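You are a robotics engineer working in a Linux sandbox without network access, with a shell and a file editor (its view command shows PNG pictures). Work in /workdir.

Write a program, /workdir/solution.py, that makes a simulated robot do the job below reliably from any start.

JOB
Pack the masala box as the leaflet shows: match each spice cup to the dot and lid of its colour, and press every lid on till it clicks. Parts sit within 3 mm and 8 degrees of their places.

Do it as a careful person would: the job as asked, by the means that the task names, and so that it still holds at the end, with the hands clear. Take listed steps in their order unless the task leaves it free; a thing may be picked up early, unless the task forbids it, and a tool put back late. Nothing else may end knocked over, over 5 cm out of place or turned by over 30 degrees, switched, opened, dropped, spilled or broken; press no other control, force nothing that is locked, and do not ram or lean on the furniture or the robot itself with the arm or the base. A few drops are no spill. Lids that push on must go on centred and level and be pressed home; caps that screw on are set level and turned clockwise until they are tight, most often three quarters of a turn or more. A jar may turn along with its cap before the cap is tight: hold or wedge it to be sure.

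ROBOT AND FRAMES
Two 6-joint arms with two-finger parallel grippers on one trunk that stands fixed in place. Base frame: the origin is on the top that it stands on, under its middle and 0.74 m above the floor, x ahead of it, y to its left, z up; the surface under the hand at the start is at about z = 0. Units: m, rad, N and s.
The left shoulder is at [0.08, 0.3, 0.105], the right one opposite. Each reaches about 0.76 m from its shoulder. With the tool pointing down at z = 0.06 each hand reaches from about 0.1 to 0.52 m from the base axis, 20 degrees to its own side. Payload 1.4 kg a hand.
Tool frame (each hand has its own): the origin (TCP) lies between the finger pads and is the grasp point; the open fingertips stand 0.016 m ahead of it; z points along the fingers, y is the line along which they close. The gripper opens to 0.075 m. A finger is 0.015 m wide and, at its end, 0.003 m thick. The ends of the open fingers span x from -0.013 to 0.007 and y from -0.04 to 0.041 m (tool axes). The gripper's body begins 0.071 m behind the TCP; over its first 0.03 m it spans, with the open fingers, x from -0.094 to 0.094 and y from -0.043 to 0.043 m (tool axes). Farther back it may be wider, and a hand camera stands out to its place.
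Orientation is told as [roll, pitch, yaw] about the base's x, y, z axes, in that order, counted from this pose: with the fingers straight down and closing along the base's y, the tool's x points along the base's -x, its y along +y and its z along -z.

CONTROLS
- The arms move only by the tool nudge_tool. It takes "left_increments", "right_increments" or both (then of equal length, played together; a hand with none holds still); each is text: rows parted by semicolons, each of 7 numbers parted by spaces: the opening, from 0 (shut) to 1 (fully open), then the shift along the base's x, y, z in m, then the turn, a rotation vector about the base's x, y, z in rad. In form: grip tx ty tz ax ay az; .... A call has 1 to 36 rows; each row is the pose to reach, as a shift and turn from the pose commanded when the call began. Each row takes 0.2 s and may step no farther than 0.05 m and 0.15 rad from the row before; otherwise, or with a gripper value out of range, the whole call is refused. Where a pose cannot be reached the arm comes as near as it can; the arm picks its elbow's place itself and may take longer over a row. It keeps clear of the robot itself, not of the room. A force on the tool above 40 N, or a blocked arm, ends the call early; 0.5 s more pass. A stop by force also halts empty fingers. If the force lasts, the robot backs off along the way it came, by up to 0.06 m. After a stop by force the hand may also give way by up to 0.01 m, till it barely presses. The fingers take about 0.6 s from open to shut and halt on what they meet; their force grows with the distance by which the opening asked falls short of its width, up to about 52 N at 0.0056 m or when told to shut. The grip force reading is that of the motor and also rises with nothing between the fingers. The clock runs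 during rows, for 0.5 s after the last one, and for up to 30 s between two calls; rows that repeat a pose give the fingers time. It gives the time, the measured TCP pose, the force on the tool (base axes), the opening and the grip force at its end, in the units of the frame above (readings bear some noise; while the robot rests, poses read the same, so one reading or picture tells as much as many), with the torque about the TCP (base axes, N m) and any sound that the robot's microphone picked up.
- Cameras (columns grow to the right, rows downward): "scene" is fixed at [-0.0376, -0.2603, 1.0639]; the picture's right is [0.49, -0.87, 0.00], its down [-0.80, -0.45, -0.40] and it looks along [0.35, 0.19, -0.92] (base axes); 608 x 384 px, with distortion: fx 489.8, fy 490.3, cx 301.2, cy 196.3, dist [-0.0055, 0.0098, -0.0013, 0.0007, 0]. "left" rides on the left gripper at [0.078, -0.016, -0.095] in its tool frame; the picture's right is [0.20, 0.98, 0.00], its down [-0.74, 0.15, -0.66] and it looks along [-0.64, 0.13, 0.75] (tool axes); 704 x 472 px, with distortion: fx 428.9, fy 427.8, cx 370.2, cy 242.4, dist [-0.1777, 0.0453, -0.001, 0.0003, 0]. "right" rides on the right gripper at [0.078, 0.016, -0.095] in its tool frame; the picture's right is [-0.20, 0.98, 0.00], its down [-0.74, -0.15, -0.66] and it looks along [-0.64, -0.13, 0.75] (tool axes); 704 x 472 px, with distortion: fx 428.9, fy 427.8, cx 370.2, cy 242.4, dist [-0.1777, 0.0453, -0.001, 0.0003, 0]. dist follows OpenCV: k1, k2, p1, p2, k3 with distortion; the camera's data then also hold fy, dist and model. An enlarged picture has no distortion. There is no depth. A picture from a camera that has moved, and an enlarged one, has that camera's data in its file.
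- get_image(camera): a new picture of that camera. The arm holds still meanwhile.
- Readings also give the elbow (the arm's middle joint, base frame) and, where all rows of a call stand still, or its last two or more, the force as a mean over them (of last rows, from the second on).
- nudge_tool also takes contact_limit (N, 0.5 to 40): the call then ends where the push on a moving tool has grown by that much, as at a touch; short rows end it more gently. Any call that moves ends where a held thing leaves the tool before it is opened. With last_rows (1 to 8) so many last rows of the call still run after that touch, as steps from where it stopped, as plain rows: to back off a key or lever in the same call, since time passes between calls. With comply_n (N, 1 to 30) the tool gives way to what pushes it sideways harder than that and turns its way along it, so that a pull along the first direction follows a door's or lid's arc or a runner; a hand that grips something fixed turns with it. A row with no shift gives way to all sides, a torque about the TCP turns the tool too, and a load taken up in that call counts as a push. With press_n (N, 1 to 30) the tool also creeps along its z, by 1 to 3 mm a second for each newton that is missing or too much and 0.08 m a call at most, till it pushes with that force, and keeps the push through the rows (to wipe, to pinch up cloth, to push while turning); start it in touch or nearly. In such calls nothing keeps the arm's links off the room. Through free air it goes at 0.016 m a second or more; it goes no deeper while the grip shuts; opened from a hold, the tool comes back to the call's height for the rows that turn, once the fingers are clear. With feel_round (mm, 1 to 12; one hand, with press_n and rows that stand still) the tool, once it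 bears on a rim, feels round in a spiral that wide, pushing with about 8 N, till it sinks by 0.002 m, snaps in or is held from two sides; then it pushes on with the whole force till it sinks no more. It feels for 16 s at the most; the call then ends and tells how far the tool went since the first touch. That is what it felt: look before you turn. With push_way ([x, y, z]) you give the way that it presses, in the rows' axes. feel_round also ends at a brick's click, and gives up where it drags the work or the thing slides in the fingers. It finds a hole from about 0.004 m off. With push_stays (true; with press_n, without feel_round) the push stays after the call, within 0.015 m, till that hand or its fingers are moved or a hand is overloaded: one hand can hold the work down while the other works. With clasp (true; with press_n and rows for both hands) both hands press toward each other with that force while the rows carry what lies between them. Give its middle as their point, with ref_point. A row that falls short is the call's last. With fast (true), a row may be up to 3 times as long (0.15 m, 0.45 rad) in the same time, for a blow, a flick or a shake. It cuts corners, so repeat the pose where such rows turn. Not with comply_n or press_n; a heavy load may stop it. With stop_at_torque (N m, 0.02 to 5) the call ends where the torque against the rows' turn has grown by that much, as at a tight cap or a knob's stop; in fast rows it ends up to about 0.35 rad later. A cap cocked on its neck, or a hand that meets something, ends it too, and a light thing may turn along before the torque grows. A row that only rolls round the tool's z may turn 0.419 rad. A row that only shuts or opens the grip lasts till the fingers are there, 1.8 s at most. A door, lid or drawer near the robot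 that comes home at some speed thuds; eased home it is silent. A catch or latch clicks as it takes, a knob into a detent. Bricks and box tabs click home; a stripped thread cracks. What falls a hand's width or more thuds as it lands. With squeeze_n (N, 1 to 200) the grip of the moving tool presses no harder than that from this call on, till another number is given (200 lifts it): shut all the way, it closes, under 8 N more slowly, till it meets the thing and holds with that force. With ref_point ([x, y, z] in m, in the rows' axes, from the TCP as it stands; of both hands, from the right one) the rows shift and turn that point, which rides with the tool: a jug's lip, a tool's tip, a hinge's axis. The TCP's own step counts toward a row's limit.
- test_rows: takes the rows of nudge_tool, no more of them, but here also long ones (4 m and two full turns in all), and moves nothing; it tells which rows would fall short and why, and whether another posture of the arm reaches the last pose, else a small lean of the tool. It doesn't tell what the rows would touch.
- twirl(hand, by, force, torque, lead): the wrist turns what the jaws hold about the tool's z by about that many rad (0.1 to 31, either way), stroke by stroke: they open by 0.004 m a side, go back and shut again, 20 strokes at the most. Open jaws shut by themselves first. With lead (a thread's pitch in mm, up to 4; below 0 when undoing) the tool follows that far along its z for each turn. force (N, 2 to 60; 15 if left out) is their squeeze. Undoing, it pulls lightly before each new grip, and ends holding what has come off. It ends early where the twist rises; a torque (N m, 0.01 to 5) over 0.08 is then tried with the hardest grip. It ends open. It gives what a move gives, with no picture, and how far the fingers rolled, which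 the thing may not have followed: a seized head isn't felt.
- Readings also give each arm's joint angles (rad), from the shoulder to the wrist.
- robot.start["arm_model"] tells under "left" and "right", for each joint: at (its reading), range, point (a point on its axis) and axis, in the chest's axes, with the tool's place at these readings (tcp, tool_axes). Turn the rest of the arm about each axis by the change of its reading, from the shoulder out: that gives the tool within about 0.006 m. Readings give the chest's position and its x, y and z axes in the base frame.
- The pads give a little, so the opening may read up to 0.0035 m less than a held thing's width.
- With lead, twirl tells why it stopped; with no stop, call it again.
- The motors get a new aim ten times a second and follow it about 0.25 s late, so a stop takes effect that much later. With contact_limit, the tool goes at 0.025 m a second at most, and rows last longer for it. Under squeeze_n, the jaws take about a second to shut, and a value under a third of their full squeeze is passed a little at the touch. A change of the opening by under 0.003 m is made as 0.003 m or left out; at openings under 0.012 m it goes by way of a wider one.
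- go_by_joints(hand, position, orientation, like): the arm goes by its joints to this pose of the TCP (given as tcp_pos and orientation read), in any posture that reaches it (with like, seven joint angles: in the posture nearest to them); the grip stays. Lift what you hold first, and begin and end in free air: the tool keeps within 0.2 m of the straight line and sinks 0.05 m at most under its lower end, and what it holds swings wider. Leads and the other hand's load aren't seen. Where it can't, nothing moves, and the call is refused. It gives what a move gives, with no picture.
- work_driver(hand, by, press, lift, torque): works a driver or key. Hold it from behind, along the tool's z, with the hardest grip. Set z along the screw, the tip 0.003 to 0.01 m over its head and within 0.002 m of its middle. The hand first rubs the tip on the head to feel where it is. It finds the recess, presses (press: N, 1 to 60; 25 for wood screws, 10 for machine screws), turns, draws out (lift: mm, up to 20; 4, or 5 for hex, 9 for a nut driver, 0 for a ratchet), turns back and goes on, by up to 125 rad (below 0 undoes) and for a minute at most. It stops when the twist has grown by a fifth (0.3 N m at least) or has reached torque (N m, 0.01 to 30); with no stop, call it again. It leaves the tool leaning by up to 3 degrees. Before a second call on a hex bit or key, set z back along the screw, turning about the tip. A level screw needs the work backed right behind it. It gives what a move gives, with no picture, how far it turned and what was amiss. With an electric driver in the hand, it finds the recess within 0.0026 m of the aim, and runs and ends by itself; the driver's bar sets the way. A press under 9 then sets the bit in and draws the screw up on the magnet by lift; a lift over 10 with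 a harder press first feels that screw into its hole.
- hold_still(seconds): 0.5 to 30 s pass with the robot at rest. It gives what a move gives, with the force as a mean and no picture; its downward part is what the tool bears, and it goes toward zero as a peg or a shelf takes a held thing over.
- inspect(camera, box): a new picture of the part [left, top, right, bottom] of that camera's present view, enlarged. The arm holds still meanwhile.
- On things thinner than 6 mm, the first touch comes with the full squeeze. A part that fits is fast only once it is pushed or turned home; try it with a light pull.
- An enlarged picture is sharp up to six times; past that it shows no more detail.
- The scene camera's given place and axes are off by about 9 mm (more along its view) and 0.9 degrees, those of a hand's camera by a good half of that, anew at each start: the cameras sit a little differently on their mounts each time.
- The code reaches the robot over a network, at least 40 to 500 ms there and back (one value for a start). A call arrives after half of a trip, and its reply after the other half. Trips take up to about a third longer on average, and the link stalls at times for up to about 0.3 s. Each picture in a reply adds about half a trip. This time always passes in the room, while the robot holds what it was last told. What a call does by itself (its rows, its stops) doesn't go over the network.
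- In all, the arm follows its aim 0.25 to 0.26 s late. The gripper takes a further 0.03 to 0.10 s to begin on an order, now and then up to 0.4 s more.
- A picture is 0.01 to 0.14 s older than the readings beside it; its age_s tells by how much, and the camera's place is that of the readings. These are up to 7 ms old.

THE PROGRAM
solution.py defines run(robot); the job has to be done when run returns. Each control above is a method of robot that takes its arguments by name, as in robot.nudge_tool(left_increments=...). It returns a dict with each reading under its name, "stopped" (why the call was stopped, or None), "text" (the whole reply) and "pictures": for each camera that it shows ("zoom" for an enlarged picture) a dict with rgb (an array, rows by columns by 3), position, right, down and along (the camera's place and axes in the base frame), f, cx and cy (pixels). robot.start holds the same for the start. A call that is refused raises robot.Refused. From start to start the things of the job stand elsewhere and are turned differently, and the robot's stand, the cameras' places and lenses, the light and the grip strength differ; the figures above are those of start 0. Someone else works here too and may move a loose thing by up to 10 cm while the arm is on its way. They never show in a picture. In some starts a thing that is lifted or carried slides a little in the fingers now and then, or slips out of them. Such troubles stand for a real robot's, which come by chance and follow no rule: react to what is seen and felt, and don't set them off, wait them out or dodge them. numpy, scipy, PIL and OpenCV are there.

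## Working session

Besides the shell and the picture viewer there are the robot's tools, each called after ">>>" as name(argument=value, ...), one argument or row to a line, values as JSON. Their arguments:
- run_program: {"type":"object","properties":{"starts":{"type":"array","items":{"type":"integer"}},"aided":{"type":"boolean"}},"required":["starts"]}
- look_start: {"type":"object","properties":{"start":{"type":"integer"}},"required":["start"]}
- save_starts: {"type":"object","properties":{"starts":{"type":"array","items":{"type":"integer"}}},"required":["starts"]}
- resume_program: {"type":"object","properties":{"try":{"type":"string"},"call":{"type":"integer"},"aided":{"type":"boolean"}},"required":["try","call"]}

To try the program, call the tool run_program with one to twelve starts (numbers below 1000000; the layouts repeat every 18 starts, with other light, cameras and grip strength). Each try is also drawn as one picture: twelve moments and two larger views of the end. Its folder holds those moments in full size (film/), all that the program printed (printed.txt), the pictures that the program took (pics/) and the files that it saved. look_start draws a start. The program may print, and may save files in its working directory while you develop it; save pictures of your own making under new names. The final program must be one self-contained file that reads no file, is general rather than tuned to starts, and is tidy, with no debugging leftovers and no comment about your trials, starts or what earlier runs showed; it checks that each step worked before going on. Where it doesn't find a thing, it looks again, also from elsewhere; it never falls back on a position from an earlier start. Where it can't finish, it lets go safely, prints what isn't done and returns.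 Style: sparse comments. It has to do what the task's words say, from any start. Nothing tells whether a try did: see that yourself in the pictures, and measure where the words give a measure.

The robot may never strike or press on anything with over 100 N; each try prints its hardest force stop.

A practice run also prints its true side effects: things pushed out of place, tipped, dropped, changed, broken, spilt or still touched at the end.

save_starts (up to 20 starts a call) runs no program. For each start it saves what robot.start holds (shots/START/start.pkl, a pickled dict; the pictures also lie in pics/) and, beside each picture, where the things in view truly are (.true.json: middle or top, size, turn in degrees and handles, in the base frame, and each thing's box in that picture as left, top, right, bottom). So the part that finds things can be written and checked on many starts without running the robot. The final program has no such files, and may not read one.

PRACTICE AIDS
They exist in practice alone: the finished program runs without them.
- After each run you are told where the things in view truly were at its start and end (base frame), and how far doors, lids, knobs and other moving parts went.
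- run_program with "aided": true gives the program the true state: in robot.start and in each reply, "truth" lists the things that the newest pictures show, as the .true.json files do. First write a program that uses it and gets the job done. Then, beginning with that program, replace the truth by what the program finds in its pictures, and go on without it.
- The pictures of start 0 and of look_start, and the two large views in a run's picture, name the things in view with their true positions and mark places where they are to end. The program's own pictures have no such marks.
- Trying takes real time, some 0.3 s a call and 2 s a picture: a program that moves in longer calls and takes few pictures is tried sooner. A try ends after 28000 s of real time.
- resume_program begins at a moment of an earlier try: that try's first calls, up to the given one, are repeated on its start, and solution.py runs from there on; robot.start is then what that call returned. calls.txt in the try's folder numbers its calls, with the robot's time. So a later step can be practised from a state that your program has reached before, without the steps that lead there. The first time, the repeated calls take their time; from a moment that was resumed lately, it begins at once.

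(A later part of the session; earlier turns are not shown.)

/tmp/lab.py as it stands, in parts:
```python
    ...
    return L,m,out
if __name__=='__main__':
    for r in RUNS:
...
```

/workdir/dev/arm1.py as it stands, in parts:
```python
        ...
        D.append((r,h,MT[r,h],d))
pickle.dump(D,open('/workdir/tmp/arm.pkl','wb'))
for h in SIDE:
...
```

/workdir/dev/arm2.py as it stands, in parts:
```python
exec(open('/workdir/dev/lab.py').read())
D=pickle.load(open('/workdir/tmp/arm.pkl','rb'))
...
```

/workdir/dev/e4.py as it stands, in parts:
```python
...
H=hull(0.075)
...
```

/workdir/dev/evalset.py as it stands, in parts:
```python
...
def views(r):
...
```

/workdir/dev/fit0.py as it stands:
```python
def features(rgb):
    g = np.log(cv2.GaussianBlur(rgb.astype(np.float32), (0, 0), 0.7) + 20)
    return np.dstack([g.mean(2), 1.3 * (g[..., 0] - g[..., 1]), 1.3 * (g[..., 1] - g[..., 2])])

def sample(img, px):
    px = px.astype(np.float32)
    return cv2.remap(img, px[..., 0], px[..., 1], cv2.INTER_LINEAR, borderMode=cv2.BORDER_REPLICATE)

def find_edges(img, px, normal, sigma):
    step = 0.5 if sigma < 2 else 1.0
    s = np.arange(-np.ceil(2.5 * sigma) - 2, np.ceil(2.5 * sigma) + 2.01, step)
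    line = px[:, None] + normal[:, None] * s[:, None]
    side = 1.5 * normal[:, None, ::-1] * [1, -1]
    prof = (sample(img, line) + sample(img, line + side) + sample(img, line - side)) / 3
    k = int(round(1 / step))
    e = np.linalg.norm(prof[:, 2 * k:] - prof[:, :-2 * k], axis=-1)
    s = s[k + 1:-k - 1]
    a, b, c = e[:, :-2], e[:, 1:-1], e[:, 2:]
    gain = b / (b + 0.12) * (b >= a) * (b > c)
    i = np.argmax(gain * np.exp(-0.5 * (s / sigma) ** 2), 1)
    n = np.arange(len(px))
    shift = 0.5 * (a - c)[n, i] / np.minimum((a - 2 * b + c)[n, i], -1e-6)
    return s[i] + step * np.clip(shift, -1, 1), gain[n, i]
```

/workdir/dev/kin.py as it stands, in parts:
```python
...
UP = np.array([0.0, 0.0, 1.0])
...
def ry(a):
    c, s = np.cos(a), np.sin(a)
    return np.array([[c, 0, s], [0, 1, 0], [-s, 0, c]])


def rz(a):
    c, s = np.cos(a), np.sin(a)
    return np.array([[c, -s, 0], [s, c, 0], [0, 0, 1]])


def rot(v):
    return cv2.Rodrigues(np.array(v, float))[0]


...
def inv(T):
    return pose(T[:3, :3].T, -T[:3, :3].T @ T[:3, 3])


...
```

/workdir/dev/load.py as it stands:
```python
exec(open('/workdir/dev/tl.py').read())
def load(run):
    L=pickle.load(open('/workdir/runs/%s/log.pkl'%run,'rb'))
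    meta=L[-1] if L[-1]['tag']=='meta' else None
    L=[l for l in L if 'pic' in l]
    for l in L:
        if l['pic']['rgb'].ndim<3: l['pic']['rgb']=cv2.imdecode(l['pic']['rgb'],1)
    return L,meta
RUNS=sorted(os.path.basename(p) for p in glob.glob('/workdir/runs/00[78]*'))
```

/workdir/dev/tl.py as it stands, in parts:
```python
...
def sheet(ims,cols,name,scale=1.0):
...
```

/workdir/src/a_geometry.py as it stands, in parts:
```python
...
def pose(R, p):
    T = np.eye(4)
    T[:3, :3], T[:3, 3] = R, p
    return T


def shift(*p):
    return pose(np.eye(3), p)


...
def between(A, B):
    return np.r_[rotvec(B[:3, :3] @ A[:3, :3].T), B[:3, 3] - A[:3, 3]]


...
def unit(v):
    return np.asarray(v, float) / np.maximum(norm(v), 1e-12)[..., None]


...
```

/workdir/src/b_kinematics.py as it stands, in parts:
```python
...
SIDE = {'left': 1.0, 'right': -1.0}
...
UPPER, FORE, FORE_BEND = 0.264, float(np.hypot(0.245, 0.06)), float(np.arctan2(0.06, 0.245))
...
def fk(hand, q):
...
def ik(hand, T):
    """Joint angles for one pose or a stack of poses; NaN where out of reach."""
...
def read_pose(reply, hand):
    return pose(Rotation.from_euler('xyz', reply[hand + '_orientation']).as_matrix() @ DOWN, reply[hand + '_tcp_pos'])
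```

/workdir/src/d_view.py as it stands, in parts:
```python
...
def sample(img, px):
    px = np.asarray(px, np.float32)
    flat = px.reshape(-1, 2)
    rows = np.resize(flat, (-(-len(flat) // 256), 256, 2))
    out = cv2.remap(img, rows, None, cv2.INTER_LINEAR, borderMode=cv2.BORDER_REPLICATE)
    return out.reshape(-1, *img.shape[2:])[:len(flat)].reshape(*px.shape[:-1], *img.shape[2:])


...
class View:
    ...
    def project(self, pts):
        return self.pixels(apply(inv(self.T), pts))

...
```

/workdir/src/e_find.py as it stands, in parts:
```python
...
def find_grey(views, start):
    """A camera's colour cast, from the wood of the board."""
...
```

```bash
cd /workdir; cat > dev/arm3.py <<'E'
exec(open('/workdir/dev/lab.py').read())
D=pickle.load(open('/workdir/tmp/arm.pkl','rb'))
def levers(q):
    a1=q[1]; a2=a1+q[2]-np.pi/2; a3=a2+q[3]-np.pi/2
    l1=UPPER*np.sin(a1); l2=0.245*np.cos(a2)+0.06*np.sin(a2); l3=-0.15*np.sin(a3)
    return l1,l2,l3,a1,a2,a3
def feats(h,q,X,qp):
    T=fk(h,q); C=T@X; s=SIDE[h]; F={}
    Jq=[between(C,fk(h,q+1e-6*e)@X)/1e-6 for e in np.eye(6)]
    for j in range(6): F['off%d'%j]=Jq[j]
    Bp=shift(0.06,0.3*s,0)
    for j,e in enumerate(np.eye(6)*1e-6):
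        F['hand%d'%j]=between(C,T@pose(rot(e[:3]),e[3:])@X)/1e-6*(s if j in(0,2,4) else 1)
        F['base%d'%j]=between(C,Bp@pose(rot(e[:3]),e[3:])@inv(Bp)@C)/1e-6*(s if j in(0,2,4) else 1)
    l1,l2,l3,a1,a2,a3=levers(q)
    F['sag1']=Jq[1]*(1.3*l1+l2+0.7*l3); F['sag2']=Jq[2]*(l2+0.7*l3); F['sag3']=Jq[3]*l3; F['sag4']=Jq[4]*0.1*np.sin(q[4]-np.pi/2)
    for j in range(6): F['scale%d'%j]=Jq[j]*(q[j]-[0,0.5,1.3,1.3,1.57,0][j]); F['lash%d'%j]=Jq[j]*np.sign(q[j]-qp[j]); F['quad%d'%j]=Jq[j]*(q[j]-[0,0.5,1.3,1.3,1.57,0][j])**2
    R0=rz(-s*q[0]); F['len1']=np.r_[0,0,0,R0@ry(a1)@UP]; F['len2']=np.r_[0,0,0,R0@ry(a2)@[1,0,0]]; F['len3']=np.r_[0,0,0,R0@ry(a3)@UP]; F['rad']=np.r_[0,0,0,R0[:,0]]; F['side']=np.r_[0,0,0,s*R0[:,1]]
    ax=R0[:,0]*s; F['twist']=np.r_[ax,np.cross(ax,C[:3,3]-[0.06,0.3*s,0.105])]
    return C,F
S=[]
for r,h,X,d in D:
    x0=np.zeros(6)
    x0=least_squares(lambda x:np.concatenate([o['W']@between(fk(h,o['tcp']+x)@X,o['T']) for o in d]),x0,loss='soft_l1').x
    L,m=load(r); A=[];y=[]
    for o in d:
        qp=ik(h,read_pose(L[o['i']-1]['r'],h)) if o['i'] else o['tcp']
        C,F=feats(h,o['tcp']+x0,X,qp+x0); names=list(F); J=np.array(list(F.values())).T
        A.append(o['W']@J); y.append(o['W']@(between(C,o['T'])+J[:,:6]*0@x0+np.array([F['off%d'%j] for j in range(6)]).T@x0))
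    S.append((np.vstack(A),np.concatenate(y)))
def em(sel,show=True):
    ix=[names.index(n) for n in sel]; mu=np.zeros(len(ix)); var=np.array([0.1**2 if n.startswith('sag') else 0.01**2 for n in sel]); s2=1.; w=[np.ones(len(y)) for A,y in S]
    for it in range(600):
        M=[];V=[];e=[];P=1e-9;b=0
        for (A,y),ww in zip(S,w):
            A=A[:,ix]; H=A.T@(A*ww[:,None])/s2; C=np.linalg.inv(H+np.diag(1/var)); g=A.T@(ww*y)/s2
            m=C@(g+mu/var); M.append(m); V.append(np.diag(C)); r=y-A@m; e.append((ww*r*r).sum()+np.trace(C@H)*s2); ww[:]=5/(4+r*r/s2)
            P=P+H-H@C@H; b=b+g-H@C@g
        Cm=np.linalg.inv(P+np.diag([1/(0.2**2 if n.startswith('sag') else 0.03**2) for n in sel])); mu=Cm@b
        M=np.array(M); var=np.maximum(((M-mu)**2+V).mean(0),1e-10); s2=sum(e)/sum(len(y) for A,y in S)
    print('noise %.3f'%np.sqrt(s2))
    if show: print('; '.join('%s %.1f(%.1f)~%.1f'%(n,m*1e3,np.sqrt(c)*1e3,np.sqrt(v)*1e3) for n,m,c,v in zip(sel,mu,np.diag(Cm),var)))
    return M
if __name__=='__main__':
    em(names)
    M=em([n for n in names if n[:3] in('off','bas','han','sag')])
    print((M[:,6:18].reshape(-1,6,2)[:,:,1]*1e3).round(1).reshape(10,12))
E
time python3 dev/arm3.py
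```

```text
noise 0.650
off0 0.8(21.2)~5.4; off1 19.0(8.6)~3.6; off2 -14.0(8.6)~0.5; off3 13.1(8.9)~38.2; off4 11.7(5.4)~24.3; off5 4.0(21.4)~24.8; hand0 -0.9(0.2)~0.6; base0 1.8(0.8)~2.9; hand1 0.6(0.3)~0.8; base1 -15.5(1.1)~4.2; hand2 -4.0(21.4)~0.2; base2 -0.8(21.2)~5.4; hand3 -0.4(0.1)~0.2; base3 4.2(2.0)~9.0; hand4 -0.4(0.9)~0.0; base4 -0.5(0.5)~2.0; hand5 -2.9(0.5)~1.0; base5 2.1(1.4)~1.5; sag1 -15.0(19.7)~0.3; sag2 35.1(30.3)~7.2; sag3 117.1(26.4)~1.6; sag4 -42.4(166.2)~2.8; scale0 0.5(0.5)~0.1; lash0 -0.9(0.1)~0.5; quad0 1.9(0.5)~0.1; scale1 11.3(6.9)~0.1; lash1 -0.3(0.1)~0.0; quad1 1.9(1.4)~0.1; scale2 2.3(3.2)~0.1; lash2 0.4(0.1)~0.0; quad2 -1.9(0.7)~0.1; scale3 -5.4(4.3)~3.6; lash3 -0.0(0.1)~0.0; quad3 -11.3(8.4)~2.4; scale4 -6.0(16.5)~0.3; lash4 -0.7(0.1)~0.2; quad4 11.2(6.9)~22.5; scale5 -0.8(0.1)~0.4; lash5 -0.5(0.1)~0.0; quad5 -0.4(0.1)~0.1; len1 -1.3(0.8)~0.1; len2 -0.6(0.9)~0.0; len3 -4.4(0.9)~0.1; rad 0.1(1.0)~0.0; side -0.1(0.2)~0.1; twist -0.1(0.8)~1.0
noise 0.824
off0 2.0(21.2)~5.6; off1 6.2(1.2)~0.7; off2 5.8(5.4)~1.0; off3 1.5(8.2)~37.3; off4 12.2(5.3)~24.1; off5 4.3(21.4)~24.3; hand0 -1.2(0.3)~0.7; base0 1.1(0.9)~3.3; hand1 0.7(0.3)~0.6; base1 -15.8(0.9)~2.6; hand2 -4.2(21.4)~0.3; base2 -2.0(21.2)~5.6; hand3 -0.2(0.0)~0.0; base3 4.1(1.9)~8.7; hand4 -0.4(0.9)~0.0; base4 -0.2(0.5)~2.0; hand5 -2.4(0.4)~0.2; base5 0.3(0.6)~1.5; sag1 12.2(1.1)~0.7; sag2 16.5(17.6)~18.4; sag3 87.5(13.0)~6.4; sag4 -127.2(15.8)~30.2
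[[  5.7 -16.4   2.5  12.2   2.3  -1.4   3.7 -18.4  -5.2   4.4  -0.1   0.7]
 [ -0.3 -17.9   6.5   2.6   1.1  -0.   -3.  -15.4  -7.1   5.2  -2.1   0.3]
 [ -1.  -12.8   2.   19.9   0.8  -1.1   7.8 -15.4   1.3 -20.4   1.5   2.5]
 [ -2.8 -12.7  -3.9  -3.9  -1.5   2.4   1.1 -18.9  -0.3  -3.2   0.5   1.4]
 [  2.3 -14.5  -2.3  -6.4  -1.    2.4  -3.  -19.1  -6.1   2.7  -2.4   0.2]
 [  0.  -17.3  -0.8   6.    0.7  -1.3  -3.5 -15.   -6.6   0.1  -2.5   0.8]
 [ -0.2 -11.8  -3.4   5.4  -2.3   0.    5.  -17.9   4.1   3.6   3.7  -0.7]
 [  3.4 -17.5  -2.3   5.9   2.8   0.2   0.4 -18.4  -1.4   9.6  -2.5  -0.9]
 [  3.1 -14.9  -1.1  11.5   0.7  -1.4   2.5 -14.3  -2.8  16.7   1.3  -0.8]
 [ -0.3 -12.3  -9.8  -1.4  -2.9   2.3   0.3 -15.7  -2.3  11.8  -2.5  -0.1]]
real	0m5.679s
user	0m5.754s
sys	0m0.106s
```

```bash
cd /workdir
cat > /tmp/t.py <<'E'
exec(open('/workdir/dev/evalset.py').read())
ims=[];im2=[]
for r in RUNS[::1]:
    V,B,o=views(r)
    for v in V:
        if 'spoon' in v.tag:
            c=v.project(o['spoon',None]['centre']).astype(int); p=np.clip(c-[90,110],0,[704-180,472-220])
            im2+=[cv2.resize(a[p[1]:p[1]+220,p[0]:p[0]+180],None,fx=1.6,fy=1.6,interpolation=cv2.INTER_CUBIC) for a in (v.rgb,)]
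            px=v.project(np.array(o['spoon',None]['centre'])+[[0,0,0.035],[0,0,0],[0,0,-0.035]])
        if 'masala' in v.tag: ims+=[v.rgb]
sheet(ims,5,'m',0.5); sheet(im2,5,'m2')
a=cv2.imread('/workdir/tmp/m.png'); b=cv2.imread('/workdir/tmp/m2.png'); S=np.zeros((a.shape[0]+b.shape[0],a.shape[1],3),np.uint8); S[:a.shape[0]]=a; S[a.shape[0]:,:b.shape[1]]=b; cv2.imwrite('/workdir/tmp/m.png',S)
E
python3 /tmp/t.py
```

```text
(no output)
```

View /workdir/tmp/m.png

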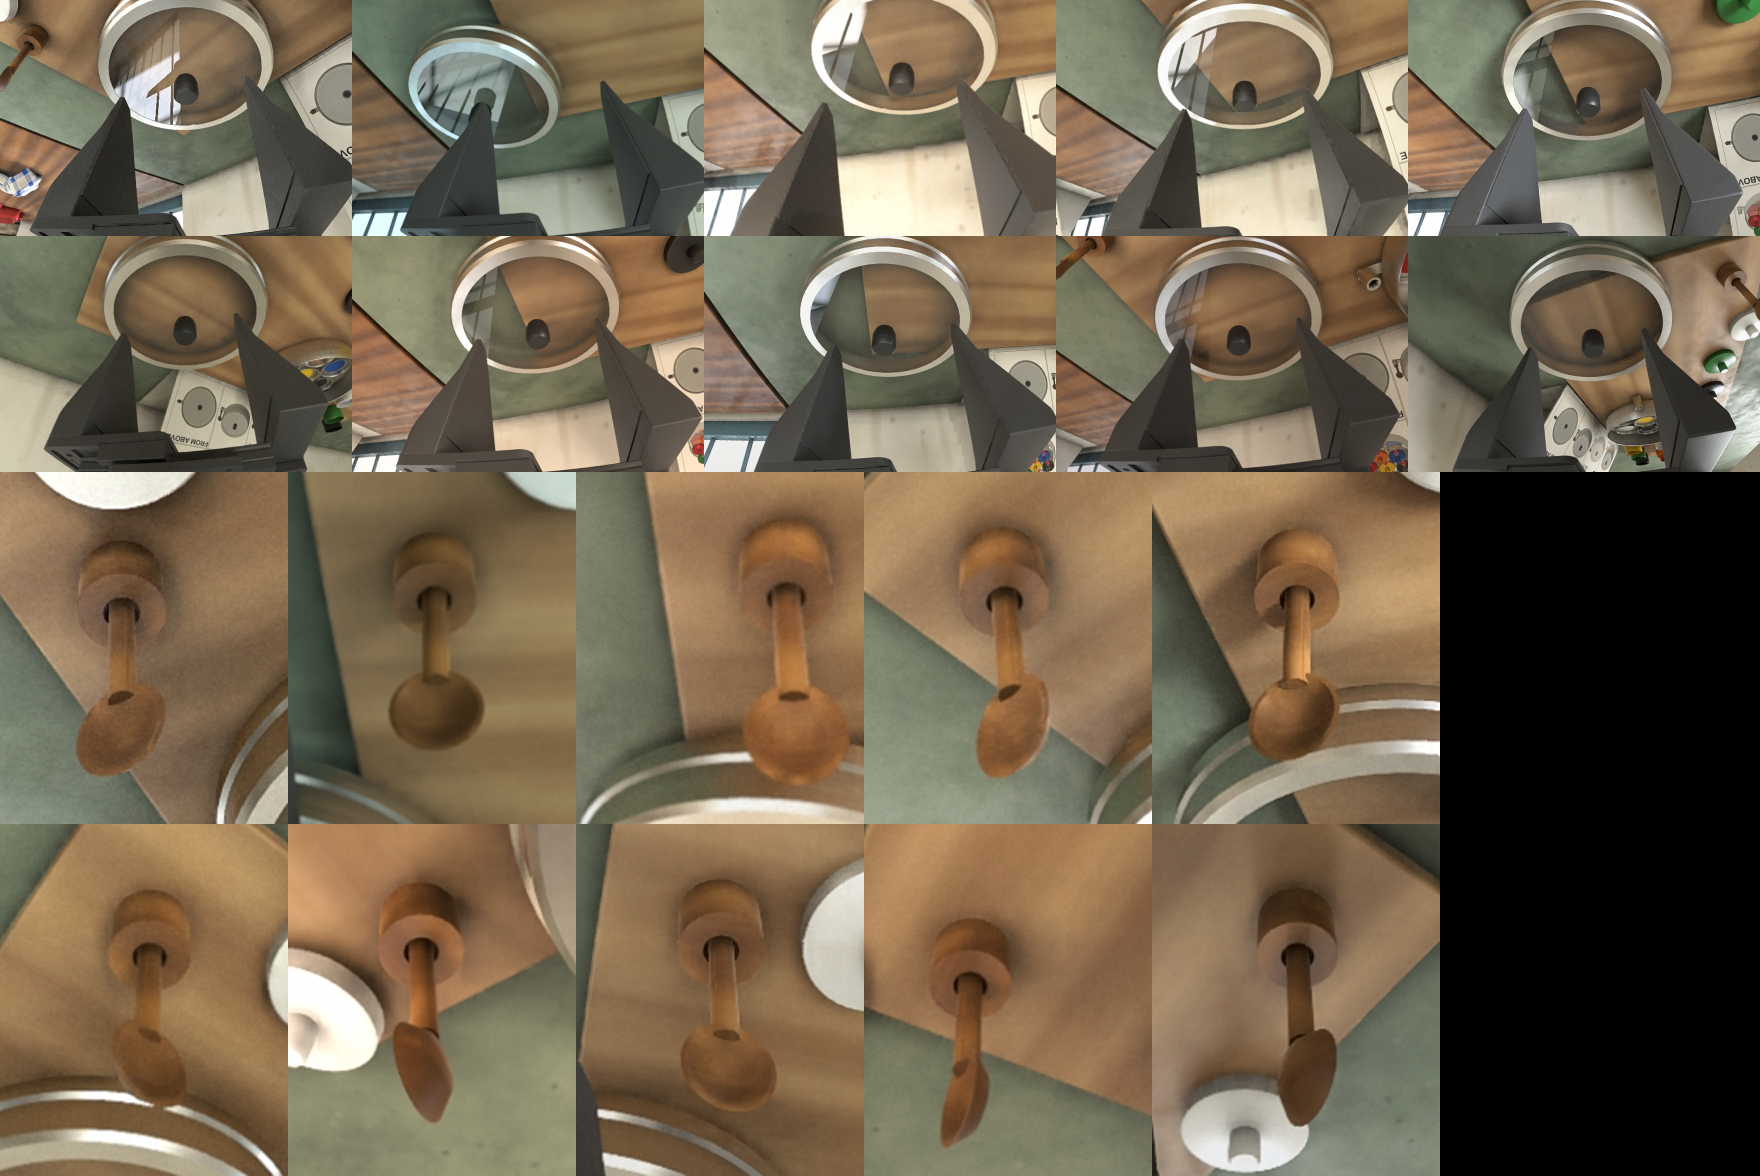

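```bash
cd /workdir; cat > /tmp/t.py <<'E'
exec(open('/workdir/dev/evalset.py').read())
for r in RUNS:
    V,B,o=views(r); g=find_grey([v for v in V if v.hand=='right'],(0.04,0.11))
    for v in V:
        if 'spoon' in v.tag:
            s=np.array(o['spoon',None]['centre'])*[1,1,0]+[0,0,0.012]; n=unit((v.eye-s)*[1,1,0]); side=np.cross(UP,n)
            P=np.array([s+0.012*n+[0,0,0.01],s+0.009*side+[0,0,0.022],s+[0,0,0.05],s+[0,0,0.082],s+0.03*n])
            t=sample(cv2.GaussianBlur(v.tones,(0,0),1.5),v.project(P)); c=t[:,1:]-g
            print(r,(t[:,0]-t[-1,0]).round(2),np.hypot(*c.T).round(2),np.degrees(np.arctan2(c[:,1],c[:,0])).round())
L=pickle.load(open('/workdir/runs/005_start8/log.pkl','rb')); print([(i,l['tag']) for i,l in enumerate(L)])
sheet([l['pic']['rgb'] for l in L if ('spoon' in l['tag'] or 'hold' in l['tag'] or 'big' in l['tag']) and 'full' not in l['tag']],3,'m',0.6)
E
python3 /tmp/t.py
```

```text
007_start0 [-1.42 -1.34 -0.75 -1.02  0.  ] [0.52 0.38 0.28 0.53 0.01] [  49.   39.   44.   45. -136.]
007_start11 [-0.31 -0.27 -0.17 -0.45  0.  ] [0.62 0.39 0.65 0.57 0.37] [51. 41. 53. 49. 49.]
008_start10 [-0.21 -0.01 -0.19 -0.5   0.  ] [0.34 0.31 0.31 0.33 0.33] [42. 49. 42. 54. 49.]
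008_start13 [-0.2  -0.2  -0.12 -0.25  0.  ] [0.64 0.28 0.65 0.57 0.37] [51. 27. 52. 45. 49.]
008_start15 [-0.15 -0.32 -0.01 -0.62  0.  ] [0.64 0.45 0.64 0.57 0.39] [53. 41. 56. 48. 51.]
008_start2 [-0.46 -0.29 -0.38 -0.57  0.  ] [0.68 0.55 0.7  0.57 0.39] [51. 48. 53. 47. 53.]
008_start3 [-0.8  -0.53 -0.39 -0.51  0.  ] [0.55 0.38 0.52 0.32 0.35] [46. 33. 48. 35. 51.]
008_start4 [-0.37 -0.34 -0.28 -0.53  0.  ] [0.63 0.48 0.66 0.55 0.36] [50. 43. 53. 46. 50.]
008_start5 [-0.03 -0.26 -0.04 -0.15  0.  ] [0.38 0.47 0.34 0.16 0.4 ] [ 50.  39.  50. 135.  50.]
008_start8 [-0.57  0.18 -0.23 -0.36  0.  ] [0.52 0.33 0.64 0.5  0.38] [47. 38. 52. 45. 49.]
[(0, 'spoon_full'), (1, 'spoon'), (2, 'big_full'), (3, 'big'), (4, 'big_full'), (5, 'big'), (6, 'spoon_full'), (7, 'spoon'), (8, 'lid_full'), (9, 'lid'), (10, 'lid_full'), (11, 'lid'), (12, 'box'), (13, 'seat_full'), (14, 'seat'), (15, 'box'), (16, 'box'), (17, 'box'), (18, 'seat_full'), (19, 'seat'), (20, 'box'), (21, 'seat_full'), (22, 'seat'), (23, 'holder_full'), (24, 'holder'), (25, 'holder_full'), (26, 'holder'), (27, 'cup_full'), (28, 'cup'), (29, 'cup_full'), (30, 'cup')]
```

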